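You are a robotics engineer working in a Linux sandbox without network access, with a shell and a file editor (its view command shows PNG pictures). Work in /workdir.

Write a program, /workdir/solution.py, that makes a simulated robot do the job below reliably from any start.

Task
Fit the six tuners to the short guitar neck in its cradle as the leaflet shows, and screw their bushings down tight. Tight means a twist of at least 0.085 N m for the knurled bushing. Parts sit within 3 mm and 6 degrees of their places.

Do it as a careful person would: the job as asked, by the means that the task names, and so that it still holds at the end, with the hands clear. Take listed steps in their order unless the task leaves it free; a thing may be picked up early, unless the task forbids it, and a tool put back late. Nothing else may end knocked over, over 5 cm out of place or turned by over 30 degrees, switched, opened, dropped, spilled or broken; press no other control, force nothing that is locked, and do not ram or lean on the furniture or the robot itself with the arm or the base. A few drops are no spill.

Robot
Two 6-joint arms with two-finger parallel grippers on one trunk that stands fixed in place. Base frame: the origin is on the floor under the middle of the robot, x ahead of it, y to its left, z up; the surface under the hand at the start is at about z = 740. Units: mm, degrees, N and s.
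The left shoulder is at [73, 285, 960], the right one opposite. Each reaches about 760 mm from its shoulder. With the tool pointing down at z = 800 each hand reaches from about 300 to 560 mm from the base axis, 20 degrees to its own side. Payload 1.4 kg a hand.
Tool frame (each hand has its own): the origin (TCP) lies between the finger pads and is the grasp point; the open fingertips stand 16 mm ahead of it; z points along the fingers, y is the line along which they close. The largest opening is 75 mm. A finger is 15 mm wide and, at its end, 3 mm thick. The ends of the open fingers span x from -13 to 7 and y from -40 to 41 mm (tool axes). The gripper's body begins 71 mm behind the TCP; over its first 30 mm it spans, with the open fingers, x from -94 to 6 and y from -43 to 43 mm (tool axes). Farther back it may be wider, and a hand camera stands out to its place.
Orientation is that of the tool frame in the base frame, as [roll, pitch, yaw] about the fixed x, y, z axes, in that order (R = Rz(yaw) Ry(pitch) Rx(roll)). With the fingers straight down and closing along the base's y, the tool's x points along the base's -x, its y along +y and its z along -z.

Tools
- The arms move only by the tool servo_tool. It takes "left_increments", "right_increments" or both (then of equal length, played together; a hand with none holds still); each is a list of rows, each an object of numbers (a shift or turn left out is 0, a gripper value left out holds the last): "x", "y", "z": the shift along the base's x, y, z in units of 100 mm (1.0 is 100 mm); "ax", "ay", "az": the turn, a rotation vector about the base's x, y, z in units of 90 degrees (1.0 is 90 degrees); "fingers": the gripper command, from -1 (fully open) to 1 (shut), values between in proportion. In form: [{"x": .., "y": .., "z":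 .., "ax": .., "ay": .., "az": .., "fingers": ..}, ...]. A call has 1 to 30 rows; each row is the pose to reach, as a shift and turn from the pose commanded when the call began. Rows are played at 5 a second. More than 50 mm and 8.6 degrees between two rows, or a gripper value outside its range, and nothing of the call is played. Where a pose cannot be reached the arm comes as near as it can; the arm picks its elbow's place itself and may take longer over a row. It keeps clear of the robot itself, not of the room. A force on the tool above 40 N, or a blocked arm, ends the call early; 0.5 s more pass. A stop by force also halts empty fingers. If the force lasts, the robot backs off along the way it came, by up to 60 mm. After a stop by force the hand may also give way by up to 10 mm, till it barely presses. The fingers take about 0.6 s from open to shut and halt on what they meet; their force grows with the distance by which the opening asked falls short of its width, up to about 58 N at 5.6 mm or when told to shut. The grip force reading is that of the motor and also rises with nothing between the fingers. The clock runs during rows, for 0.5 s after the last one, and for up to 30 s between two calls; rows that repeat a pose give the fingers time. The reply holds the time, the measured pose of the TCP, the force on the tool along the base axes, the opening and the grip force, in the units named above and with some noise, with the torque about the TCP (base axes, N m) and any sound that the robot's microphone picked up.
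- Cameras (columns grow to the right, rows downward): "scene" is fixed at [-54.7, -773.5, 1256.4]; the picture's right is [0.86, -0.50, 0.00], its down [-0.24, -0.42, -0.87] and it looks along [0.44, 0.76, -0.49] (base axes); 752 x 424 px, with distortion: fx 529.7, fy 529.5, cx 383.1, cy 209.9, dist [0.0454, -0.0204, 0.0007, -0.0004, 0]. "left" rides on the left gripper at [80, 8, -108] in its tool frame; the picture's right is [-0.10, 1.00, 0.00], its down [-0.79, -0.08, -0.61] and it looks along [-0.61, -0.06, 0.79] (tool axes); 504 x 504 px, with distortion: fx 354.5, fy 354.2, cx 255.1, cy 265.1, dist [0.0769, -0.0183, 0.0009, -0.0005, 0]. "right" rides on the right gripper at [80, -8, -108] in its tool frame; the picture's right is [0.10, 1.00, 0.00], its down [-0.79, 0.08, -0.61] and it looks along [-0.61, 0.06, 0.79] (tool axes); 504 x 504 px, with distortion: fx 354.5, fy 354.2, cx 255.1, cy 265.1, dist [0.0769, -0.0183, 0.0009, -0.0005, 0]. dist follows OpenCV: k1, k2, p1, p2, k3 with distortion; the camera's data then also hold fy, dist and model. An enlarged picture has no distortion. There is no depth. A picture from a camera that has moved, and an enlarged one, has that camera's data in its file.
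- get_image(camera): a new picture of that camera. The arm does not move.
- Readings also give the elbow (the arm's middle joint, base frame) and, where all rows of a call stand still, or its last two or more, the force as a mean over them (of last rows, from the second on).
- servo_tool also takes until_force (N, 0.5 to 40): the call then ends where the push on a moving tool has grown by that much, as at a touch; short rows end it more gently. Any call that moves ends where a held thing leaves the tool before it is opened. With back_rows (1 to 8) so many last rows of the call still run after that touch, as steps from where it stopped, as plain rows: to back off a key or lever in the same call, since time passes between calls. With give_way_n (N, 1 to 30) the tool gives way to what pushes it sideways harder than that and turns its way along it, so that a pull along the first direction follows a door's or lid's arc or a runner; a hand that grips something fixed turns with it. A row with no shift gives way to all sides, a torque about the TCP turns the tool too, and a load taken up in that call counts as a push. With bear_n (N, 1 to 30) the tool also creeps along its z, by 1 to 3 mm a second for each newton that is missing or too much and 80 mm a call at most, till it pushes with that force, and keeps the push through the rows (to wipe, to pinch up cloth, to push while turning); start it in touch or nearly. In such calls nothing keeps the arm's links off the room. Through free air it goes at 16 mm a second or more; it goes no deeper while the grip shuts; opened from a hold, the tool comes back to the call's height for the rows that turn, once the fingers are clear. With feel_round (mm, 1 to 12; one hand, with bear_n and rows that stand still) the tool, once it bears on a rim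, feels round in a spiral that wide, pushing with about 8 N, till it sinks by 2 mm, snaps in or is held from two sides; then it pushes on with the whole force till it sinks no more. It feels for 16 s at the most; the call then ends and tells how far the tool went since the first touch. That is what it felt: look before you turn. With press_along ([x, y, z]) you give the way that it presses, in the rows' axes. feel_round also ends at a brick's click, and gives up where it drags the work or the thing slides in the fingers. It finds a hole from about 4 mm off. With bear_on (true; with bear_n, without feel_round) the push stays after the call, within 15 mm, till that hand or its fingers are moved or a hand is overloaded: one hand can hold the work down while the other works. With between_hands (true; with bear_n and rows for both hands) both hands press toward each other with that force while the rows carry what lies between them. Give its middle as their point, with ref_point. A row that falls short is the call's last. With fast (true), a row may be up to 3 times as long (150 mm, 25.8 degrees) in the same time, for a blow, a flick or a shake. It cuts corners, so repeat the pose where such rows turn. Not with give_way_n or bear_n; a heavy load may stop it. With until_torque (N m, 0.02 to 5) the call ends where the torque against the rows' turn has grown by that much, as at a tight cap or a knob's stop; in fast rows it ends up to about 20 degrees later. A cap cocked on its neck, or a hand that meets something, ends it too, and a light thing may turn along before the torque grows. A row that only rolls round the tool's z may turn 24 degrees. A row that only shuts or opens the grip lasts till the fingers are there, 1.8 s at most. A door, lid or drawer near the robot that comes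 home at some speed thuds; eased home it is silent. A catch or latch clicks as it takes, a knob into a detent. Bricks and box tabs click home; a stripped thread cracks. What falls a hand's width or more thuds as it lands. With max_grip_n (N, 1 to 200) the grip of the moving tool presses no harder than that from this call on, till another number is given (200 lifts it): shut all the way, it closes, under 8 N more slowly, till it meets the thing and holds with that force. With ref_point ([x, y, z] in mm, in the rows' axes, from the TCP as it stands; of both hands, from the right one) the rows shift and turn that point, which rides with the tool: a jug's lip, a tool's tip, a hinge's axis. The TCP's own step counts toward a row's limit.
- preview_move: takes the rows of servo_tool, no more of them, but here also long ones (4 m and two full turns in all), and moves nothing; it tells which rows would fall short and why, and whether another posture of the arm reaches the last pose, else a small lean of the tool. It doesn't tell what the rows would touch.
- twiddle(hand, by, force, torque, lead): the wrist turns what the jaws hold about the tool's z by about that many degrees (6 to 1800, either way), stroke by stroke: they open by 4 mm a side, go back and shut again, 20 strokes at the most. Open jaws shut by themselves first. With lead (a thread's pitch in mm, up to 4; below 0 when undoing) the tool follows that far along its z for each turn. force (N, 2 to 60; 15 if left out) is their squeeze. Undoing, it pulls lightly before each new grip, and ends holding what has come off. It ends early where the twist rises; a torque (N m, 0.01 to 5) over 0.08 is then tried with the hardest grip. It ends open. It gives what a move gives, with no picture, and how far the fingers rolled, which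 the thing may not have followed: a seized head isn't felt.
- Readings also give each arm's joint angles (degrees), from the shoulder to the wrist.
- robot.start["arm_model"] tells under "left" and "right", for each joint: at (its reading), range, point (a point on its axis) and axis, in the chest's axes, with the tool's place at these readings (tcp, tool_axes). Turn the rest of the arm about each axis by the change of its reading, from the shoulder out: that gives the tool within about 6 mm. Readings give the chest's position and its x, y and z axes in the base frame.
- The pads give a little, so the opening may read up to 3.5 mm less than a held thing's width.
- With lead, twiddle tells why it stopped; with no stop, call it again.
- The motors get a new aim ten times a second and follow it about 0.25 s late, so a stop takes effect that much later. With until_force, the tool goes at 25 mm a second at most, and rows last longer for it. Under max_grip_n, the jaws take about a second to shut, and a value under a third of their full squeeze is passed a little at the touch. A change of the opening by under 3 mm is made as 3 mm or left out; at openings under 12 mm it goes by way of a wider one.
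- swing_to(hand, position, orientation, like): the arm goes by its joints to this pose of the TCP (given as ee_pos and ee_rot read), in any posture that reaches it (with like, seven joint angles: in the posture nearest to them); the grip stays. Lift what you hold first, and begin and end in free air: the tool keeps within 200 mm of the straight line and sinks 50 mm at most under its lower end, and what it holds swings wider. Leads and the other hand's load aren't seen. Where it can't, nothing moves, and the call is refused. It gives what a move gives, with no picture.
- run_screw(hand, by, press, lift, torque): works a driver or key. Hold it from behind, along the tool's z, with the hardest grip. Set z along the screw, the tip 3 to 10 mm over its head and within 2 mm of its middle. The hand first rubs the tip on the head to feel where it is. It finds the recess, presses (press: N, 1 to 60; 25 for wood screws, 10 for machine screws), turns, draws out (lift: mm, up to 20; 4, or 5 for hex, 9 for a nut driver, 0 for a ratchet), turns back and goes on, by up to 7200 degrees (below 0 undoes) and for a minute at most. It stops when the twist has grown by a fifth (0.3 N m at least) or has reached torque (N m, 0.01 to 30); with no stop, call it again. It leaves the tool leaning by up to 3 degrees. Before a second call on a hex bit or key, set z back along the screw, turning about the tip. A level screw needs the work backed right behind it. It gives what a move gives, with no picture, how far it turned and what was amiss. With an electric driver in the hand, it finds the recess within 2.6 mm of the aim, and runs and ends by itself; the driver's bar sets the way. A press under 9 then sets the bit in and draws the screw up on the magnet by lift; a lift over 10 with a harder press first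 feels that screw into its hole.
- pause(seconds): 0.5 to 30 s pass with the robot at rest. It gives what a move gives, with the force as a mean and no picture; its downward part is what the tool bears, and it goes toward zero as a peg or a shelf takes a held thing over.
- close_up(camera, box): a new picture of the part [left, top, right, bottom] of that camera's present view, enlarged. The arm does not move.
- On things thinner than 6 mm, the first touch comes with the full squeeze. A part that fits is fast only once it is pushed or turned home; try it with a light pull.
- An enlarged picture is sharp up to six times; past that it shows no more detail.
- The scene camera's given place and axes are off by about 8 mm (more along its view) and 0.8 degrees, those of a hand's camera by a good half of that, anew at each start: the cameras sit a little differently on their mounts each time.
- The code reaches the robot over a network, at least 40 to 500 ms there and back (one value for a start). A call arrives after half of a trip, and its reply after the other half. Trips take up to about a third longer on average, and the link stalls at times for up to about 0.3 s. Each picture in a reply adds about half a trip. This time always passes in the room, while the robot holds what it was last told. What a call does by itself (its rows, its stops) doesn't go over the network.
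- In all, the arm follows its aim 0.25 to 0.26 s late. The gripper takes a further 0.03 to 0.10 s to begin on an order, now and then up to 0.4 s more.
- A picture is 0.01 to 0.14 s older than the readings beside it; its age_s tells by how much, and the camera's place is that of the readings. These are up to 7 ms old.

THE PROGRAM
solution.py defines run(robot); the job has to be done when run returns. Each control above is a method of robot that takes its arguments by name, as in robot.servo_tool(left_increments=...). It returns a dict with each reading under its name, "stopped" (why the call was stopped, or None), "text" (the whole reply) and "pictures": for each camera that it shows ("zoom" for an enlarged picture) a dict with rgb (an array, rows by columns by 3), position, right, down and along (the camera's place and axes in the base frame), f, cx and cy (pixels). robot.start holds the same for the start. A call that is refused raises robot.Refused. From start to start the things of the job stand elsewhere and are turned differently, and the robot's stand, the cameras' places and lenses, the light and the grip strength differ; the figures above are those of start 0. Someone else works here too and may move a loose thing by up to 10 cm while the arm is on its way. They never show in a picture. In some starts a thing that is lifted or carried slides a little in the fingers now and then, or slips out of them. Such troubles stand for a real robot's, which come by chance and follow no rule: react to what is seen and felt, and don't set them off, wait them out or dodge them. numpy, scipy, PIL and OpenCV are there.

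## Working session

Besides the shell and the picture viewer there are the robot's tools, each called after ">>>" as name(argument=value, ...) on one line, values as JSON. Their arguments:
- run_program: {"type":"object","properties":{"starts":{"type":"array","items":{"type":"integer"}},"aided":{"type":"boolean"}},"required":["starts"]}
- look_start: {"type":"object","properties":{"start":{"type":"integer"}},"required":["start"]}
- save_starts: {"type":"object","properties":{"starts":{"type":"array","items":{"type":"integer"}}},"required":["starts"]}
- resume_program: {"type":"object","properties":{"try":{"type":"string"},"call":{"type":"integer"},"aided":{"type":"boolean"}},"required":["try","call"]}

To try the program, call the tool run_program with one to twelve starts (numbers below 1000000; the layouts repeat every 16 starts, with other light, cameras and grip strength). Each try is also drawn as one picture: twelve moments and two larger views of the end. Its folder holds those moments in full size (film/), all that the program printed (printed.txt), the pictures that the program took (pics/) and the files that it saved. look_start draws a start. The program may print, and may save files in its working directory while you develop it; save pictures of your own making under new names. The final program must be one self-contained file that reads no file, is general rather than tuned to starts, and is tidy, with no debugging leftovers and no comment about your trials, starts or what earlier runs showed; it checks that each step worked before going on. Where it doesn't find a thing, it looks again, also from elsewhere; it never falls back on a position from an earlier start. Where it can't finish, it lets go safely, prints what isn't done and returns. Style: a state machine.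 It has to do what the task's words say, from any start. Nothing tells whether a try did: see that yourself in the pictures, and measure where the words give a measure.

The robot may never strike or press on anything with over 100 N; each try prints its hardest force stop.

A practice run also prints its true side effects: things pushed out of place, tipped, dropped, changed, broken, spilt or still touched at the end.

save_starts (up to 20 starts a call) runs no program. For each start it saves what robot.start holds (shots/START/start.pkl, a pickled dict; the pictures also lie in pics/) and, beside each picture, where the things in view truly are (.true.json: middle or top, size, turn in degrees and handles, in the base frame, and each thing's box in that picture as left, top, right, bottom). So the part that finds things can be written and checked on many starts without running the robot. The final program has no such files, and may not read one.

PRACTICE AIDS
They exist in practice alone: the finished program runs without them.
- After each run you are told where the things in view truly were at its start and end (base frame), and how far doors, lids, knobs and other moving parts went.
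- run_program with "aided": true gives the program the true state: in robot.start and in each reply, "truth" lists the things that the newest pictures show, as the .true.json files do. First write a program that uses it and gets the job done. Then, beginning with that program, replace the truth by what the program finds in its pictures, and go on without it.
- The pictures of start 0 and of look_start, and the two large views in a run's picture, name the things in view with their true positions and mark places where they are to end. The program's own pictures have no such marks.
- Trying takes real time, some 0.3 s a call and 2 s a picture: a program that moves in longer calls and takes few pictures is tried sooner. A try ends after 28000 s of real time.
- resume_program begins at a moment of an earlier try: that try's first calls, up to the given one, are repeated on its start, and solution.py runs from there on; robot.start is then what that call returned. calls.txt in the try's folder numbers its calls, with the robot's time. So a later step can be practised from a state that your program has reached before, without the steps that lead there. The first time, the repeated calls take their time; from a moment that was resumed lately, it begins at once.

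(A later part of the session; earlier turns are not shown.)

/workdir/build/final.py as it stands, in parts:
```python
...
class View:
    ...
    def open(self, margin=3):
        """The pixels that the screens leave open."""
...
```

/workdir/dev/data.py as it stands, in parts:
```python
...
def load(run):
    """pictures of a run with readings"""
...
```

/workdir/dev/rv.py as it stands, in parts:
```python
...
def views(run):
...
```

```bash
cd /workdir; cp tmp/solution_068.py solution.py; sed -n '/def screw(self/,/def finish/p' build/final.py
```

```text
    def screw(self):
        scene = self.scene
        part = min((part for part in scene.fitted(BUSHINGS).values() if not part.tight), key=lambda part: part.mishaps)
        earlier_tries, part.mishaps, self.inspected = part.mishaps, part.mishaps + 1, False
        foot = apply(scene.neck.pose, PLACES[part.place] + 3.5 * Z)
        arm, tools = strokes(self.arms, foot, scene.relief(part, scene.fitted(TUNERS).get(part.place)))
        cut = min(5 * earlier_tries, (len(tools) - SHORTEST_STROKE) // 2)
        middle, tools = tools[len(tools) // 2], tools[cut:len(tools) - cut]
        self.go(arm, raised(middle, 45), BUSHINGS.grips[0].opening)
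        arm.line(raised(middle, 20), hold=2)
        if scene.check_bushing(part, arm.look(part.middle, 100)) is None:
            self.look_for(foot)
            raise Trouble("a bushing is no longer on its post")
        error = (part.position - foot) * [1, 1, 0]
        arm.line(shifted(middle, error), stride=8)
        self.tighten(part, arm, arm.joints(shifted(tools, error)))
        arm.line(raised(arm.tool(), 12), stride=6, hold=0)
        arm.line(raised(arm.tool(), 20), hold=2)
        height = scene.check_bushing(part, arm.look(part.middle, 100))
        part.tight = height is not None and (height < 4 or part.turned > 0.85 * THREAD)
        if not part.tight:
            raise Trouble("a bushing did not come all the way down")
        return State.DECIDE

    def tighten(self, part, arm, path):
        """Turns a bushing stroke by stroke, slower toward the end, till it has also resisted two fresh, slow tries."""
        grip_, resisted = BUSHINGS.grips[0], 0

        def reached():
            return np.abs(path[:, 5] - arm.q[5]).argmin()

        for _ in range(int(1.5 * THREAD / STROKE_STEP / len(path)) + 12):
            start = min(reached(), len(path) - 7) if resisted else 0
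            arm.follow([*path[reached():start:-4], path[start]], fast=True)
            arm.grip(0)
            if abs(arm.width - grip_.width) > 2.5:
                raise Trouble("the jaws missed the bushing's head")
            if resisted:
                free = arm.follow(np.linspace(path[start], path[start + 6], 16)[1:], free=False, until_torque=1.2 * TWIST)
            elif part.turned + STROKE_STEP * len(path) < 0.92 * THREAD:
                free = arm.follow(path[:0:-4][::-1], free=False, until_torque=TWIST, fast=True)
            else:
                free = arm.follow(path[1:], free=False, until_torque=TWIST)
            part.turned += STROKE_STEP * (reached() - start)
            resisted = 0 if free else resisted + 1
            arm.grip(grip_.opening)
            if resisted > 2:
                return
        raise Trouble("a bushing turns on and on without drawing tight")

    # ---- checking and clearing up

    def inspect(self):
        """Looks over cradle, neck and fitted parts, and believes only what it sees."""
        scene, eyes = self.scene, []
        for distance, size in ((210, 220), (260, 300), (330, 500)):
            arm = self.face(scene.cradle.position + 20 * Z, distance, eyes)
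            if arm:
                view = arm.look(scene.cradle.position + 15 * Z, size)
                eyes.append(view.eye)
                if scene.track_cradle(view):
                    break
        else:
            scene.neck = None
            raise Trouble("the cradle or the neck on it is not to be made out")
        bushings, laid = scene.fitted(BUSHINGS), self.neck_seated
        self.neck_seated = scene.neck_is_seated()
        if laid and not self.neck_seated:
            raise Trouble("the neck does not lie in its seat")
        for tuner in scene.fitted(TUNERS).values():
            if not bushings and not scene.check_tuner(tuner, view):
                self.look_for(tuner.position)
        for bushing in bushings.values():
            if not bushing.tight and scene.check_bushing(bushing, view) is None:
                self.look_for(bushing.position)
        self.inspected = True
        return State.DECIDE

    def recover(self):
        """Gives a part that is still held a second chance; else empties the hands and takes a fresh look."""
        if self.holding() and isinstance(self.hold.thing, Part) and self.hold.thing.mishaps < 2:
            self.hold.thing.mishaps += 1
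            self.rise(self.hold.arm)
            return State.CARRY
        self.empty_hands()
        if not self.calibrated:
            return State.CALIBRATE
        return State.INSPECT if self.scene.neck else State.SURVEY

    def holding(self):
        return self.hold is not None and self.hold.arm.width > 0.4 * self.hold.grip.width

    def rise(self, arm):
        tool = arm.tool()
        tools = [backed(tool, height, 0) for height in np.arange(5, np.clip(BLOCK_TOP + 100 - tool[2, 3], 0, 70), 5)]
        arm.line(([tool] + [T for T in tools if arm.margin(T) > -2])[-1], stride=8, hold=2)

    def empty_hands(self):
        if self.hold:
            arm, thing = self.hold.arm, self.hold.thing
            try:
                if self.holding():
                    self.put_away()
            except Trouble as trouble:
                print(f"Letting go where the hand is: {trouble}")
                self.set_down()
            self.hold, arm.load = None, np.zeros((0, 3))
            self.scene.forget(thing)
            self.look_for(arm.tool()[:3, 3])
        for arm in self.out:
            if arm.width < 50:
                arm.grip(arm.width + 12)
            self.rise(arm)

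    def put_away(self):
        """Lays what is held on a free part of the table."""
        arm, thing, grip_, offset = self.hold
        self.rise(arm)
        if thing is self.scene.neck:
            arm.line(raised(self.neck_home, LIFT + 10) @ inv(offset), stride=15)
            return self.lay_down(self.neck_home)
        rotation = arm.tool()[:3, :3]
        height = 1.5 - (arm.body() @ rotation[2]).min()
        tools = pose(clearings(self.scene, [arm])[:, None] + height * Z, about(Z, np.arange(0, 360, 15)) @ rotation)
        cost, tool = cheapest(arm, raised(tools, 3), np.zeros(tools.shape[:2]), grip_, self.obstacles())
        if cost == np.inf:
            raise Trouble("there is no free place within reach")
        self.go(arm, raised(tool, HOVER))
        self.lay_down(raised(tool, -3) @ offset)

    def set_down(self):
        """Lowers the hand till it touches, and opens it."""
        arm, tool = self.hold.arm, self.hold.arm.tool()
        try:
            arm.line(raised(tool, TABLE - apply(tool, arm.body())[:, 2].min()), stride=5, until_force=7)
        except Trouble as trouble:
            print(f"Touched down: {trouble}")
        self.let_go()

    def finish(self):
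```

```bash
cd /workdir; sed -n '/^class Arm/,/^class [B-Z]/p' build/final.py | head -260; grep -n "TWIST\|STROKE\|PITCH" build/final.py
```

```text
class ArmModel:
    """One arm's readings, and the errors that lie between them and where the tool really is."""

    def __init__(self, side, start):
        self.side = side
        self.errors, self.slack = np.zeros(len(ERROR_SPREAD)), np.zeros(6)
        self.given_mount = inv(self.read_pose(start)) @ camera_pose(start["pictures"][side])
        self.q = inverse(side, self.read_pose(start))
        self.note(start)

    def read_pose(self, reply):
        rotation = Rotation.from_euler("xyz", reply[self.side + "_ee_rot"], degrees=True)
        return pose(reply[self.side + "_ee_pos"], rotation.as_matrix())

    def note(self, reply):
        self.note_pose(self.read_pose(reply))
        self.width = reply[self.side + "_gripper_width"]
        self.force = np.array(reply.get(self.side + "_mean force", reply[self.side + "_wrist_force"]))

    def note_pose(self, T):
        q = inverse(self.side, T)
        self.slack = np.clip(self.slack + (q - self.q) / 0.15, -1, 1)
        self.q = q

    def real(self, q):
        """The angles at which the joints really stand for readings q."""
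        links = chain(self.side, q)
        return q + self.errors[:6] + (SAG + self.errors[6:12]) * gravity(*links) + joint_step(*links, self.errors[12:15])

    def stand(self):
        return pose(ARM_BASE[self.side], turn(self.errors[15:18])) @ pose(-ARM_BASE[self.side])

    def tool_at(self, q, slack=0):
        return self.stand() @ forward(self.side, self.real(q) - BACKLASH * slack)

    def tool(self):
        return self.tool_at(self.q, self.slack)

    def mount(self):
        return nudged(self.given_mount, self.errors[18:])

    def joints(self, T):
        """The joint readings at which the tool really has the given poses, or comes nearest to them.

        The elbow's error grows in inverse proportion to its bend, which makes a quadratic equation for the bend."""
        real = inverse(self.side, inv(self.stand()) @ T)
        q = inverse(self.side, shifted(inv(self.stand()) @ T, -self.errors[12:15])) - self.errors[:6]
        for _ in range(2):
            error = self.real(q) - q
            half, pull = (real[..., 2:3] - STRAIGHT) / 2, error[..., 2:3] * (q[..., 2:3] - STRAIGHT)
            bend = np.sqrt(np.maximum(half ** 2, pull)) + np.sqrt(np.maximum(half ** 2 - pull, 0))
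            q = real - error + (bend + error[..., 2:3] - 2 * half) * FOLDING
        return q

    def margin(self, T):
        """How far the joints stay from their limits at the given poses; below zero where out of reach."""
        q = self.joints(T)
        q = np.array([q, self.real(q)])
        short = length((self.stand() @ forward(self.side, q[1]) - T)[..., :3, 3])
        return np.minimum(np.minimum(q - JOINT_LOW, JOINT_HIGH - q).min((0, -1)), np.where(short > 1.5, -short, np.inf))


# ---------------------------------------------------------------- shapes in pictures

# Colours by which a solid stands out from what lies behind its outline.
BRIGHT, BLUE, WARM = unit(np.array([[1, 1, 1], [0, 0, 1], [1, 0, -1.0]]))
COLD = unit(np.array([-1, -0.3, 0.3]))
ANY = np.zeros(3)


def box(low, high):
    return np.transpose(combinations(*zip(low, high))).astype(float)


def lathe(*rings, sides=24):
    """Corners of a solid turned round z, from (radius, height) rings."""
    a = np.arange(sides) * 2 * np.pi / sides
    return np.vstack([np.c_[r * np.cos(a), r * np.sin(a), np.full(sides, z)] for r, z in rings])


def slab(outline, *levels):
    """Corners of a flat solid, from its outline and (inset, height) levels."""
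    outline = np.array(outline, float)
    middle, half = (outline.max(0) + outline.min(0)) / 2, np.ptp(outline, axis=0) / 2
    return np.vstack([np.c_[middle + (outline - middle) * (1 - inset / half), np.full(len(outline), z)]
                      for inset, z in levels])


def rounded(low, high, radius):
    a = np.radians([0, 30, 60, 90])
    arc = radius * (np.c_[np.cos(a), np.sin(a)] - 1)
    return np.vstack([arc * sign + np.where(sign > 0, high, low) for sign in box((-1, -1), (1, 1))])


def edge(a, b, n1, n2, colour, sharp, spacing):
    """Samples along the edge from a to b between two faces with the normals n1 and n2."""
    size = length(b - a)
    count = max(1, round(size / spacing))
    points = a + np.outer((np.arange(count) + 0.5) / count, b - a)
    return np.c_[points, np.tile(np.r_[(b - a) / size, n1, n2, colour, sharp, size / count / spacing], (count, 1))]


def rim(centre, radius, up, colour):
    """Edge samples round the mouth of a hole."""
    corners = lathe((radius, 0))
    return [edge(centre + a, centre + b, up * Z, -unit(a + b), colour, True, 1.0)
            for a, b in zip(corners, np.roll(corners, 1, 0))]


class Shape:
class Arm(ArmModel):
    """An arm's controls, in terms of where its tool really is."""

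    def __init__(self, side, robot):
        super().__init__(side, robot.start)
        self.robot = robot
        self.lens = robot.start["pictures"][side]
        self.aim, self.lag = self.q.copy(), FRICTION_LAG.copy()
        self.goal = self.tool()
        self.load = np.zeros((0, 3))

    def call(self, control, **arguments):
        reply = getattr(self.robot, control)(**arguments)
        self.note(reply)
        return reply

    def play(self, aims, opening=None, **options):
        """Sends joint aims as rows; tells whether the arm got through them without reaching a torque asked for."""
        aims = np.clip(aims, JOINT_LOW - [0, 0, 2, 0, 0, 0] + 0.3, JOINT_HIGH - 0.3)
        aims = between(self.side, [self.aim, *aims], ROW * (2.9 if options.get("fast") else 1))
        for first in range(0, len(aims), 30):
            chunk = aims[first:first + 30]
            steps = gap(forward(self.side, self.aim), forward(self.side, chunk)) / np.repeat([100, 90], 3)
            fingers = {} if opening is None else {"fingers": 1 - 2 * opening / OPEN}
            rows = [dict(zip(("x", "y", "z", "ax", "ay", "az"), step), **fingers) for step in steps.tolist()]
            reply = self.call("servo_tool", **{self.side + "_increments": rows}, **options)
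            if reply["stopped"] or "out of reach" in reply["text"]:
                self.aim, self.goal = self.q.copy(), self.tool()
                if "until_torque" in options and reply["stopped"]:
                    return False
                raise Trouble(f"the {self.side} arm was stopped: {reply['stopped'] or 'out of reach'}")
            self.aim = chunk[-1]
        return True

    def follow(self, path, hold=1, free=True, **options):
        """Runs through joint angles, leading each joint by what its friction holds it back."""
        heading, aims = np.zeros(6), []
        for q, step in zip(path, np.diff(self.real(np.array([self.q, *path])), axis=0)):
            heading = np.clip(heading + step / 0.4, -1, 1)
            aims.append(q + (self.lag + BACKLASH) * heading)
        if not self.play(aims + aims[-1:] * hold, **options):
            return False
        self.goal = self.tool_at(path[-1])
        if free:
            surprise = np.clip(self.aim - self.q - self.lag * heading, -1.5, 1.5)
            self.lag = np.clip(self.lag + 0.1 * surprise * heading, 0.5 * FRICTION_LAG, 2 * FRICTION_LAG)
            self.aim = self.aim - 0.3 * surprise
        return True

    def straight(self, start, end, stride):
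        step = gap(start, end)
        count = int((strides(step) / (stride, 5)).max()) + 1
        poses = nudged(start, np.outer(np.arange(1, count + 1) / count, step))
        if self.margin(poses).min() < -4.5:
            raise Trouble(f"a place is out of the {self.side} arm's reach")
        return self.joints(poses)

    def line(self, T, stride=20, **options):
        self.follow(self.straight(self.tool_at(self.q), T, stride), **options)

    def creep(self, T, gain=0.6, stride=3, hold=1, **options):
        """Goes on from the last goal to T, making up for a share of what that goal was missed by."""
        lead = self.aim - self.joints(nudged(self.goal, gain * gap(self.goal, self.tool())))
        aims = list(self.straight(self.goal, T, stride) + lead)
        self.goal = T
        self.play(aims + aims[-1:] * hold, **options)

    def grip(self, opening, **options):
        self.play([self.aim] * 2, opening, **options)

    def body(self, *openings):
        return np.vstack([hand_skin(*[round(width) for width in openings or [self.width]]), self.load])

    def room(self, relief, tools, body, margin):
        """For each tool pose, how far hand and wrist stay above everything."""
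        origins, axes, _ = chain(self.side, inverse(self.side, tools))
        joints = np.stack([origins[:, 3], origins[:, 4], origins[:, 4] - 65 * axes[:, 4]], 1)[:, :, None] + WRIST_BALL
        wrist = (joints[..., 2] - relief.under(joints, margin)).min((1, 2))
        apart = length(tools[:, :2, 3] - ARM_BASE[self.side][:2] * [1, -1]) - 240
        return np.min([relief.room(tools, body, margin), wrist, apart, self.leeway(tools, body) - margin], axis=0)

    def leeway(self, tools, body):
        """How far the hand stays from the trunk, really and by the readings that the robot's own guard goes by."""
        leeway, near = np.full(len(tools), np.inf), tools[:, 0, 3] < 360
        if near.any():
            points = apply(np.stack([tools[near], forward(self.side, self.joints(tools[near]))]), body)
            depth, close = np.full(points.shape[:-1], -60.0), points[..., 0] < 220
            depth[close] = TRUNK.depth(points[close])
            leeway[near] = -depth.max((0, 2)) - 4
        return leeway

    def roomy(self, relief, tools, body):
        """For each tool pose, whether the arm may pass through it at speed, when it strays from its path."""
        return np.minimum(self.room(relief, tools, body[::5], 25), apply(tools, body[::5])[..., 2].min(1) - CLUTTER) > 15

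    def exits(self, tool, relief, body):
        """Ways from a tool pose to where it is roomy, as joint angles: straight, but for joints at their limits."""
        start, outward = self.joints(tool), (tool[:3, 3] - ARM_BASE[self.side]) * [1, 1, 0]
        limits = np.minimum(JOINT_LOW + 2, start), np.maximum(JOINT_HIGH - 2, start)
        rise, share = combinations([0, 20, 45, 80, 120, 170, 230], [0, 0.15, 0.4, 1])
        for shift in np.outer(rise, Z) + np.outer(share, unit(outward) * (350 - length(outward))):
            steps = np.linspace(0, 1, int(np.ceil(length(shift) / 25)) + 1)
            way = np.clip(self.joints(shifted(tool, np.outer(steps, shift))), *limits)
            if self.roomy(relief, self.tool_at(way[-1:]), body)[0] and np.abs(np.diff(way, axis=0)).max(initial=0) < 15:
                room = self.room(relief, self.tool_at(way), body[::2], 5)
                if room.min() >= min(room[0], 10):
                    yield way

    def travel(self, T, relief, opening=None):
        """Goes to T: slowly out of close quarters and into them, and in between quickly unless it carries something."""
        openings = self.width, opening or self.width
        exits = [list(self.exits(end, relief, self.body(width))) for end, width in zip((self.tool_at(self.q), T), openings)]
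        for out, back in sorted(product(*exits), key=lambda ways: len(ways[0]) + len(ways[1])):
            corners = out[-1], back[-1]
            if self.roomy(relief, self.tool_at(between(self.side, corners, (20, 6))), self.body(*openings)).all():
                if len(out) > 1:
                    self.follow(out[1:], hold=0)
                path = [*between(self.side, corners, (30, 9) if len(self.load) else (60, 13)), back[-1], *back[::-1]]
                self.follow(path, 5 if path[-1][2] < 45 else 1 + (len(back) > 1), opening=opening, fast=True)
                return
        raise Trouble(f"there is no clear way for the {self.side} arm")

    def take_charge(self):
        """Makes the commanded pose a known one."""
        T = forward(self.side, self.q)
        self.call("swing_to", hand=self.side, position=T[:3, 3].tolist(),
                  orientation=Rotation.from_matrix(T[:3, :3]).as_euler("xyz", degrees=True).tolist())
        self.aim = inverse(self.side, T)

    def eyes(self, tools):
        return apply(tools, self.mount()[:3, 3])

    def viewpoints(self, point, rotations, distances):
        """Tool poses from which the camera sees a point just clear of the fingertips."""
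        spots = apply(self.mount(), np.outer(distances, SIGHT))
        return pose(point - np.einsum("nij,nj->ni", rotations, spots), rotations)

    def vantage(self, point, distance, relief, unlike=()):
        """The cost and tool pose of the best view of a point, from other directions than the given eyes."""
        yaw, lean, stretch = combinations(range(-180, 180, 15), range(-30, 46, 15), (0.8, 1, 1.25, 1.55))
        tools = self.viewpoints(point, hand(yaw, lean), distance * stretch)
        eyes = self.eyes(tools)
        cost = ((angle(eyes - point, Z) - 15) / 20) ** 2 + 12 * np.log(stretch) ** 2 + self.journey(tools)
        for eye in unlike:
            cost += np.maximum(45 - angle(eyes - point, eye - point), 0) / 5
        cost[(self.margin(tools) < 3) | relief.hides(point, eyes, 10)] = np.inf
        best = np.argsort(cost)[:150]
        cost = np.where(self.room(relief, tools[best], self.body(OPEN), 10) > 15, cost[best], np.inf)
        return cost.min(), tools[best[cost.argmin()]]

1519:STROKE_STEP, SHORTEST_STROKE = 5, 13
1735:        yaws = bearing(foot - ARM_BASE[arm.side]) + np.arange(130, -131, -STROKE_STEP)
1744:            if usable[run].sum() >= SHORTEST_STROKE and merit > best[0]:
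1779:TWIST, THREAD = 0.1, 6 * 360
2199:        cut = min(5 * earlier_tries, (len(tools) - SHORTEST_STROKE) // 2)
2224:        for _ in range(int(1.5 * THREAD / STROKE_STEP / len(path)) + 12):
2231:                free = arm.follow(np.linspace(path[start], path[start + 6], 16)[1:], free=False, until_torque=1.2 * TWIST)
2232:            elif part.turned + STROKE_STEP * len(path) < 0.92 * THREAD:
2233:                free = arm.follow(path[:0:-4][::-1], free=False, until_torque=TWIST, fast=True)
2235:                free = arm.follow(path[1:], free=False, until_torque=TWIST)
2236:            part.turned += STROKE_STEP * (reached() - start)
```

```bash
cd /workdir; tail -12 runs/069_start313/log.txt | cut -c1-600; tail -5 runs/069_start313/printed.txt | cut -c1-600; cat dev/harness.py | head -150; cat dev/go.py
```

```text
  TRUE 0.12 bush[391, -4, 792] y175 t0 turned 2245
   [780] servo_tool stopped=stopped in row 3 (left hand): the torque grew by the amount asked; the commanded pose is now the measured one | 
    turn False q6 1 lag 0.00 err [0. 0. 0.] F [-3.7  2.7  0.6]
      TQ asked 0.17 free False rolled 1.2 lag 0.00 torque z before 0.010 after -0.080 stopped in row 3 (left hand): the torque grew by the amount asked; the commanded pose is now the measured one
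  TRUE 0.17 bush[391, -4, 792] y174 t0 turned 2245
   [785] servo_tool stopped=stopped in row 3 (left hand): the torque grew by the amount asked; the commanded pose is now the measured one | 
    turn False q6 1 lag 0.00 err [0. 0. 0.] F [-6.3  7.  -1.5]
      TQ asked 0.22 free False rolled 0.9 lag 0.00 torque z before 0.040 after -0.050 stopped in row 3 (left hand): the torque grew by the amount asked; the commanded pose is now the measured one
  TRUE 0.22 bush[391, -4, 792] y173 t0 turned 2245
  check_bushing 1 v20  [390.5  -5.3 785.7] t0.1 b1 | bush[391, -4, 792] y173 t0
== SCREW [790 t=1559 real=1110 pics=21]
END [790 t=1559 real=1110 pics=21]
[790 t=1559 real=1110 pics=21]
"""runs the built program with logging; STOP=callable(job,state) ends early; resumes from pickles"""
from dv import *
import traceback,io,glob,builtins
LOG=None; VIEWS=[]; SPY=None
def log(*a):
    LOG.write(' '.join(str(x) for x in a)+'\n'); LOG.flush()
def short(t): return '%s%s y%d t%d'%(t['name'].split()[-1][:4],[int(c) for c in t['centre']],t.get('yaw',0),t.get('tilt',0))
def near(p,n=1):
    T=[t for t in SPY.truth if 'centre' in t and any(k in t['name'] for k in('sealed','knurled','guitar neck'))]
    return ' '.join(short(t) for t in sorted(T,key=lambda t:length(np.subtract(t['centre'],p)))[:n])
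def P(T): return '%s t%.1f b%.0f'%(T[:3,3].round(1),tilt(T),bearing(T[:3,0]))
def wrap(cls,name,after=None,before=None):
    f=getattr(cls,name)
    def g(*a,**k):
        b=before(*a,**k) if before else None
        r=f(*a,**k)
        if after: after(r,b,*a,**k)
        return r
    setattr(cls,name,g)
NAMES={id(getattr(F,n)):n for n in 'TUNER BUSHING CRADLE NECK BOARD POST LEAFLET'.split()}
class Pick(pickle.Pickler):
    def persistent_id(s,o):
        if isinstance(o,Spy): return 'robot'
        return GLOBALS.get(id(o))
class Unpick(pickle.Unpickler):
    def persistent_load(s,k): return SPY if k=='robot' else eval(k,vars(F))
GLOBALS={id(eval(k,vars(F))):k for k in [n for n,v in vars(F).items() if isinstance(v,(Shape,Kind,Grip))]+['%s.grips[%d]'%(k,i) for k in('TUNERS','BUSHINGS') for i in range(len(getattr(F,k).grips))]}
def install():
    def say(*a):
        log('PRINT',*a); builtins.print(*a); e=sys.exc_info()[1]
        if e is not None and not isinstance(e,Trouble): log(traceback.format_exc())
    F.print=say
    import dv; dv.print=log
    def looked(v,b,arm,point=None,size=None):
        v.n=len(VIEWS); v.rec=dict(pack(v),call=SPY.n,truth=[t for t in SPY.truth if 'centre' in t],point=point,size=size,fits=[]); v.rec.pop('png'); v.rec['pic']=SPY.npic; VIEWS.append(v.rec)
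        cv2.imwrite('v%04d.jpg'%v.n,v.rgb[...,::-1],[cv2.IMWRITE_JPEG_QUALITY,95])
    wrap(Arm,'look',looked)
    def fitted(r,b,shape,T,views,*a,**k):
        for v in views: v.rec['fits'].append((NAMES.get(id(shape)),r.pose,r.support,[(GLOBALS.get(id(t.shape)),t.pose.copy()) for t in v.screens[1:]]))
    wrap(F,'fit',fitted)
    last=lambda:'v%d '%(len(VIEWS)-1)+' '.join('%s%.2f'%(k[0],max(f[2] for f in VIEWS[-1]['fits'] if f[0]==k)) for k in dict.fromkeys(f[0] for f in VIEWS[-1]['fits']) if k)
    wrap(Scene,'examine',lambda r,b,s,arm,p:log('  examine',p.round(),last(),'->',(s.parts[-1].kind.name+' '+P(s.parts[-1].pose)+' | '+near(s.parts[-1].middle)) if len(s.dismissed)==b else 'nothing'),lambda s,*a:len(s.dismissed))
    wrap(Scene,'take_stock',lambda r,b,s,arm,*a:log('  stock v%d'%r.n,arm.side,'parts',len(s.parts),'dropped',[p.middle.round() for p in b if p not in s.parts]),lambda s,*a:list(s.parts))
    wrap(Scene,'sight',lambda r,b,s,p,arm:log('  sight',r,last(),P(p.pose),'moved',gap(b,p.pose)[:3].round(1),'|',near(p.middle)),lambda s,p,arm:p.pose)
    wrap(Scene,'track',lambda r,b,s,t,v,*a,**k:(not r or v.rec['size']) and log('  track',NAMES[id(t.shape)],r,last(),P(t.pose),'moved',gap(b,t.pose).round(1)),lambda s,t,*a,**k:t.pose)
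    wrap(Scene,'track_fretboard',lambda r,b,s,v:log('  fretboard',r,last(),P(s.neck.pose),'moved',gap(b,s.neck.pose).round(1),'|',near(s.neck.middle if 0 else apply(s.neck.pose,[0,217,0]))),lambda s,v:s.neck.pose)
    wrap(Scene,'local',lambda r,b,s,t,v:log('    local',last(),gap(t.pose,r@t.pose).round(1)))
    wrap(Scene,'check_tuner',lambda r,b,s,p,v:log('  check_tuner',r,gap(s.pocket(b),p.pose).round(1),'|',near(p.middle)),lambda s,p,v:p.place)
    wrap(Scene,'check_bushing',lambda r,b,s,p,v:log('  check_bushing',r if r is None else round(r,2),last(),P(p.pose),'|',near(p.middle)))
    wrap(Scene,'find_large_things',lambda r,b,s,v:log('  large',[t and P(t.pose) for t in(s.neck,s.board,s.leaflet)]))
    wrap(Job,'study_hold',lambda r,b,j,v,*a:log('  hold',last(),'w%.1f'%j.hold.arm.width,'offset',j.hold.offset[:3,3].round(1),'change',gap(b,j.hold.offset).round(1),'at',P(j.hold.thing.pose),'|',near(j.hold.thing.middle)),lambda j,*a:j.hold.offset)
    wrap(Job,'sink',lambda r,b,j,m,d,u:log('  sink',d,r,'lag',gap(raised(m,-d)@inv(j.hold.offset),j.hold.arm.tool())[:3].round(1),'F',j.hold.arm.force,'before %.1f'%u),lambda j,*a:j.hold.arm.force[2])
    wrap(Job,'take',lambda r,b,j,c,*a:log('  took w%.1f'%c.arm.width,SPY.stamp()),lambda j,c,*a:log('  take cost %.1f'%c.cost,c.arm.side,'w',c.grip.width,P(c.tool),'q',c.arm.joints(c.tool).round()))
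    wrap(Route,'destination',lambda r,b,s,h:log('  destination',P(r),'q',h.arm.joints(r@inv(h.offset)).round()))
    wrap(Arm,'grip',lambda r,b,a,o,**k:VERBOSE and log('    grip',o,'w%.1f'%a.width,'err',gap(a.goal,a.tool())[:3].round(1),'F',a.force))
    wrap(Arm,'follow',lambda r,b,a,p,*x,**k:k.get('free',True) or log('    turn',r,'q6 %.0f lag %.2f'%(a.q[5],(a.aim-a.q)[5]),'err',gap(a.goal,a.tool())[:3].round(1),'F',a.force))
    for nm in('line','creep'): wrap(Arm,nm,lambda r,b,a,T,*x,nm=nm,**k:VERBOSE>1 and log('      ',nm,r,'by',gap(b,T)[:3].round(1),'err',gap(T,a.tool()).round(1),'F',a.force),lambda a,*x,**k:a.tool())
    wrap(F,'strokes',lambda r,b,*a:log('  strokes',r[0].side,len(r[1])*5,'lean %.0f'%(180-tilt(r[1][0])),'q3min %.0f'%r[0].joints(r[1])[:,2].min()))
VERBOSE=0
def main(robot,stop=None,resume=None,hook=None):
    global LOG,SPY
    LOG=open('log.txt','w'); SPY=Spy(robot); install(); state=State.CALIBRATE
    if resume:
        if not isinstance(resume,str):
            def off(f):
                j,_=Unpick(open(f,'rb')).load(); return sum(length(forward(a.side,a.q)[:3,3]-robot.start[a.side+'_ee_pos']) for a in j.arms)
            resume=min(resume,key=off); log('resume',resume,off(resume))
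        job,name=Unpick(open(resume,'rb')).load(); state=State[name]; job.__dict__.setdefault('fetches',0); job.__dict__.setdefault('failed_grasps',()); SPY.n=int(resume.split('_')[-1][:-4])
    else: job=Job(SPY)
    os.makedirs('states',exist_ok=True)
    class Stop(BaseException): pass
    for st in State:
        def before(j,*a,st=st):
            if st is not State.DECIDE:
                log('==',st.name,SPY.stamp()); Pick(open('states/%s_%d.pkl'%(st.name,SPY.n),'wb')).dump((j,st.name))
                if stop and stop(j,st): raise Stop
        wrap(Job,st.value,None,before)
    if hook: state=hook(job,state) or state
    try: job.run(state)
    except Stop: pass
    except Exception: log(traceback.format_exc()); builtins.print(traceback.format_exc()[-700:])
    log('END',SPY.stamp()); builtins.print(SPY.stamp()); pickle.dump(VIEWS,open('views.pkl','wb'))
"""python3 dev/go.py STOPS [resume.pkl] : builds and writes the harness stub"""
import sys,glob
sys.path.insert(0,'/workdir/dev'); import build
build.build()
stops=sys.argv[1]; res=None
if len(sys.argv)>2 and sys.argv[2]!='-':
    res=[sorted(glob.glob('/workdir/runs/%s/states/*_%s.pkl'%tuple(a.split(':'))),key=lambda f:'FETCH' not in f)[0] for a in sys.argv[2].split(',')]; print(res)
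extra=sys.argv[3] if len(sys.argv)>3 else ''
cond='s.name in %r'%stops.split(',') if not stops.startswith('=') else stops[1:]
open('/workdir/solution.py','w').write("import sys\nsys.path.insert(0,'/workdir/dev')\nfrom harness import *\n%s\ndef run(robot): main(robot,stop=lambda j,s:%s,resume=%r,hook=globals().get('hook'))\n"%(extra,cond,res))
```

```bash
cd /workdir; ls runs/069_start313/pics | tail; tail -30 runs/069_start313/calls.txt | cut -c1-200
```

```text
837_zoom.json
837_zoom.png
842_zoom.json
842_zoom.png
847_zoom.json
847_zoom.png
852_zoom.json
852_zoom.png
855_zoom.json
855_zoom.png
761 1517.1 s servo_tool
762 1518.6 s servo_tool
763 1520.2 s servo_tool
764 1521.8 s servo_tool
765 1523.3 s servo_tool
766 1523.8 s close_up
767 1526.1 s servo_tool
768 1528.2 s servo_tool
769 1529.7 s servo_tool
770 1531.4 s servo_tool
771 1533.0 s servo_tool
772 1533.6 s close_up
773 1535.8 s servo_tool
774 1537.4 s servo_tool
775 1538.9 s servo_tool
776 1540.5 s servo_tool
777 1541.0 s close_up
778 1543.2 s servo_tool
779 1544.9 s servo_tool
780 1546.5 s servo_tool
781 1548.0 s servo_tool
782 1548.5 s close_up
783 1550.8 s servo_tool
784 1552.4 s servo_tool
785 1554.0 s servo_tool
786 1555.6 s servo_tool
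787 1556.1 s close_up
788 1557.7 s servo_tool
789 1559.4 s servo_tool
790 1559.9 s close_up
```

```bash
cd /workdir/dev; cat > /tmp/v.py <<'E'
import pickle,sys
sys.path.insert(0,'/workdir/dev')
V=pickle.load(open('/workdir/runs/069_start313/views.pkl','rb'))
print(V[0]['truth'][0])
for i,v in enumerate(V):
    print(i,v['call'],' | '.join('%s %s %s'%(t['name'].split()[-1][:4],[round(c,1) for c in t['centre']],t.get('yaw')) for t in v['truth'] if any(k in t['name'] for k in('sealed','guitar neck','cradle'))))
E
python3 /tmp/v.py; cat /workdir/runs/069_start313/pics/855_zoom.json | head -40
```

```text
{'name': 'short guitar neck', 'centre': [366.0, 213.0, 790.0], 'size': [596.0, 75.0, 26.0], 'yaw': -90.0, 'tilt': 0, 'foot_top_z': [777.0, 803.0]}
0 551 neck [366.0, 213.0, 790.0] -90.0 | tune [328.0, -5.0, 785.0] 90.0 | tune [406.0, 37.0, 785.0] -90.0 | tune [406.0, -46.0, 785.0] -91.0 | tune [405.0, -4.0, 785.0] -90.0 | tune [328.0, -47.0, 785.0] 90.0 | tune [327.0, 38.0, 785.0] 90.0 | crad [367.0, 220.0, 765.0] -90.0
1 602 neck [366.0, 212.0, 790.0] -90.0 | tune [328.0, -5.0, 785.0] 90.0 | tune [406.0, 37.0, 785.0] -90.0 | tune [406.0, -48.0, 786.0] -94.0 | tune [406.0, -5.0, 785.0] -90.0 | tune [328.0, -47.0, 785.0] 90.0 | tune [328.0, 37.0, 785.0] 90.0 | crad [367.0, 220.0, 765.0] -90.0
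2 608 neck [366.0, 212.0, 790.0] -90.0 | tune [328.0, -5.0, 785.0] 90.0 | tune [406.0, 37.0, 785.0] -90.0 | tune [406.0, -48.0, 786.0] -94.0 | tune [406.0, -5.0, 785.0] -90.0 | tune [328.0, -47.0, 785.0] 90.0 | tune [328.0, 37.0, 785.0] 90.0 | crad [367.0, 220.0, 765.0] -90.0
3 613 neck [366.0, 212.0, 790.0] -90.0 | tune [328.0, -5.0, 785.0] 90.0 | tune [406.0, 37.0, 785.0] -90.0 | tune [406.0, -48.0, 786.0] -94.0 | tune [406.0, -5.0, 785.0] -90.0 | tune [328.0, -47.0, 785.0] 90.0 | tune [328.0, 37.0, 785.0] 90.0 | crad [367.0, 220.0, 765.0] -90.0
4 618 neck [366.0, 212.0, 790.0] -90.0 | tune [328.0, -5.0, 785.0] 90.0 | tune [406.0, 37.0, 785.0] -90.0 | tune [406.0, -48.0, 786.0] -95.0 | tune [406.0, -5.0, 785.0] -90.0 | tune [328.0, -47.0, 785.0] 90.0 | tune [328.0, 37.0, 785.0] 90.0 | crad [367.0, 220.0, 765.0] -90.0
5 623 neck [366.0, 212.0, 790.0] -90.0 | tune [328.0, -5.0, 785.0] 90.0 | tune [406.0, 37.0, 785.0] -90.0 | tune [406.0, -48.0, 786.0] -95.0 | tune [406.0, -5.0, 785.0] -90.0 | tune [328.0, -47.0, 785.0] 90.0 | tune [328.0, 37.0, 785.0] 90.0 | crad [367.0, 220.0, 765.0] -90.0
6 626 neck [366.0, 212.0, 790.0] -90.0 | tune [328.0, -5.0, 785.0] 90.0 | tune [406.0, 37.0, 785.0] -90.0 | tune [406.0, -48.0, 786.0] -95.0 | tune [406.0, -5.0, 785.0] -90.0 | tune [328.0, -47.0, 785.0] 90.0 | tune [328.0, 37.0, 785.0] 90.0 | crad [367.0, 220.0, 765.0] -90.0
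7 630 neck [366.0, 212.0, 790.0] -90.0 | tune [328.0, -5.0, 785.0] 90.0 | tune [406.0, 37.0, 785.0] -90.0 | tune [406.0, -48.0, 786.0] -95.0 | tune [406.0, -5.0, 785.0] -90.0 | tune [328.0, -47.0, 785.0] 90.0 | tune [328.0, 37.0, 785.0] 90.0 | crad [367.0, 220.0, 765.0] -90.0
8 687 neck [366.0, 212.0, 790.0] -90.0 | tune [327.0, -5.0, 785.0] 90.0 | tune [405.0, 36.0, 786.0] -94.0 | tune [405.0, -48.0, 786.0] -94.0 | tune [406.0, -5.0, 785.0] -90.0 | tune [328.0, -47.0, 785.0] 90.0 | tune [327.0, 37.0, 785.0] 90.0 | crad [367.0, 220.0, 765.0] -90.0
9 693 neck [366.0, 212.0, 790.0] -90.0 | tune [328.0, -5.0, 785.0] 90.0 | tune [406.0, 36.0, 786.0] -94.0 | tune [406.0, -48.0, 786.0] -94.0 | tune [406.0, -4.0, 785.0] -90.0 | tune [328.0, -47.0, 785.0] 90.0 | tune [328.0, 37.0, 785.0] 90.0 | crad [367.0, 220.0, 765.0] -90.0
10 698 neck [367.0, 213.0, 790.0] -90.0 | tune [328.0, -5.0, 785.0] 90.0 | tune [406.0, 37.0, 786.0] -94.0 | tune [406.0, -47.0, 786.0] -94.0 | tune [406.0, -4.0, 785.0] -90.0 | tune [328.0, -47.0, 785.0] 90.0 | tune [328.0, 38.0, 785.0] 90.0 | crad [367.0, 221.0, 765.0] -90.0
11 703 neck [367.0, 213.0, 790.0] -90.0 | tune [328.0, -5.0, 785.0] 90.0 | tune [406.0, 37.0, 786.0] -94.0 | tune [406.0, -47.0, 786.0] -94.0 | tune [406.0, -4.0, 785.0] -90.0 | tune [328.0, -46.0, 785.0] 90.0 | tune [328.0, 38.0, 785.0] 90.0 | crad [367.0, 221.0, 765.0] -90.0
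12 708 neck [367.0, 213.0, 790.0] -90.0 | tune [328.0, -4.0, 785.0] 90.0 | tune [406.0, 37.0, 786.0] -95.0 | tune [406.0, -47.0, 786.0] -94.0 | tune [406.0, -4.0, 785.0] -90.0 | tune [328.0, -46.0, 785.0] 90.0 | tune [328.0, 38.0, 785.0] 90.0 | crad [367.0, 221.0, 765.0] -90.0
13 711 neck [367.0, 213.0, 790.0] -90.0 | tune [328.0, -4.0, 785.0] 90.0 | tune [406.0, 37.0, 786.0] -95.0 | tune [406.0, -47.0, 786.0] -94.0 | tune [406.0, -4.0, 785.0] -90.0 | tune [328.0, -46.0, 785.0] 90.0 | tune [328.0, 38.0, 785.0] 90.0 | crad [367.0, 221.0, 765.0] -90.0
14 714 neck [367.0, 213.0, 790.0] -90.0 | tune [328.0, -4.0, 785.0] 90.0 | tune [406.0, 37.0, 786.0] -95.0 | tune [406.0, -47.0, 786.0] -94.0 | tune [406.0, -4.0, 785.0] -90.0 | tune [328.0, -46.0, 785.0] 90.0 | tune [328.0, 38.0, 785.0] 90.0 | crad [367.0, 221.0, 765.0] -90.0
15 766 neck [366.0, 213.0, 790.0] -90.0 | tune [328.0, -4.0, 785.0] 90.0 | tune [406.0, 37.0, 785.0] -94.0 | tune [406.0, -47.0, 785.0] -94.0 | tune [406.0, -5.0, 785.0] -94.0 | tune [328.0, -46.0, 785.0] 90.0 | tune [328.0, 38.0, 785.0] 90.0 | crad [367.0, 221.0, 765.0] -90.0
16 772 neck [366.0, 213.0, 790.0] -90.0 | tune [328.0, -4.0, 785.0] 90.0 | tune [406.0, 37.0, 785.0] -94.0 | tune [406.0, -47.0, 785.0] -94.0 | tune [406.0, -5.0, 785.0] -94.0 | tune [328.0, -46.0, 785.0] 90.0 | tune [328.0, 38.0, 785.0] 90.0 | crad [367.0, 221.0, 765.0] -90.0
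17 777 neck [366.0, 213.0, 790.0] -90.0 | tune [328.0, -4.0, 785.0] 90.0 | tune [406.0, 37.0, 785.0] -94.0 | tune [406.0, -47.0, 785.0] -94.0 | tune [406.0, -5.0, 785.0] -94.0 | tune [328.0, -46.0, 785.0] 90.0 | tune [328.0, 38.0, 785.0] 90.0 | crad [367.0, 221.0, 765.0] -90.0
18 782 neck [366.0, 213.0, 790.0] -90.0 | tune [328.0, -4.0, 785.0] 90.0 | tune [406.0, 37.0, 785.0] -94.0 | tune [406.0, -47.0, 785.0] -94.0 | tune [406.0, -5.0, 785.0] -94.0 | tune [328.0, -46.0, 785.0] 90.0 | tune [328.0, 38.0, 785.0] 90.0 | crad [367.0, 221.0, 765.0] -90.0
19 787 neck [366.0, 213.0, 790.0] -90.0 | tune [328.0, -4.0, 785.0] 90.0 | tune [406.0, 37.0, 785.0] -94.0 | tune [406.0, -47.0, 785.0] -94.0 | tune [406.0, -5.0, 785.0] -94.0 | tune [328.0, -46.0, 785.0] 90.0 | tune [328.0, 38.0, 785.0] 90.0 | crad [367.0, 221.0, 765.0] -90.0
20 790 neck [366.0, 213.0, 790.0] -90.0 | tune [328.0, -4.0, 785.0] 90.0 | tune [406.0, 37.0, 785.0] -94.0 | tune [406.0, -47.0, 785.0] -94.0 | tune [406.0, -5.0, 785.0] -94.0 | tune [328.0, -46.0, 785.0] 90.0 | tune [328.0, 38.0, 785.0] 90.0 | crad [367.0, 221.0, 765.0] -90.0
{"position": [332.7, 50.2, 949.4], "right": [0.7712, 0.6366, -0.0031], "down": [0.4755, -0.5727, 0.6677], "along": [0.4233, -0.5164, -0.7444], "f": 853.6, "cx": 272.0, "cy": 397.6, "age_s": 0.107}
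```

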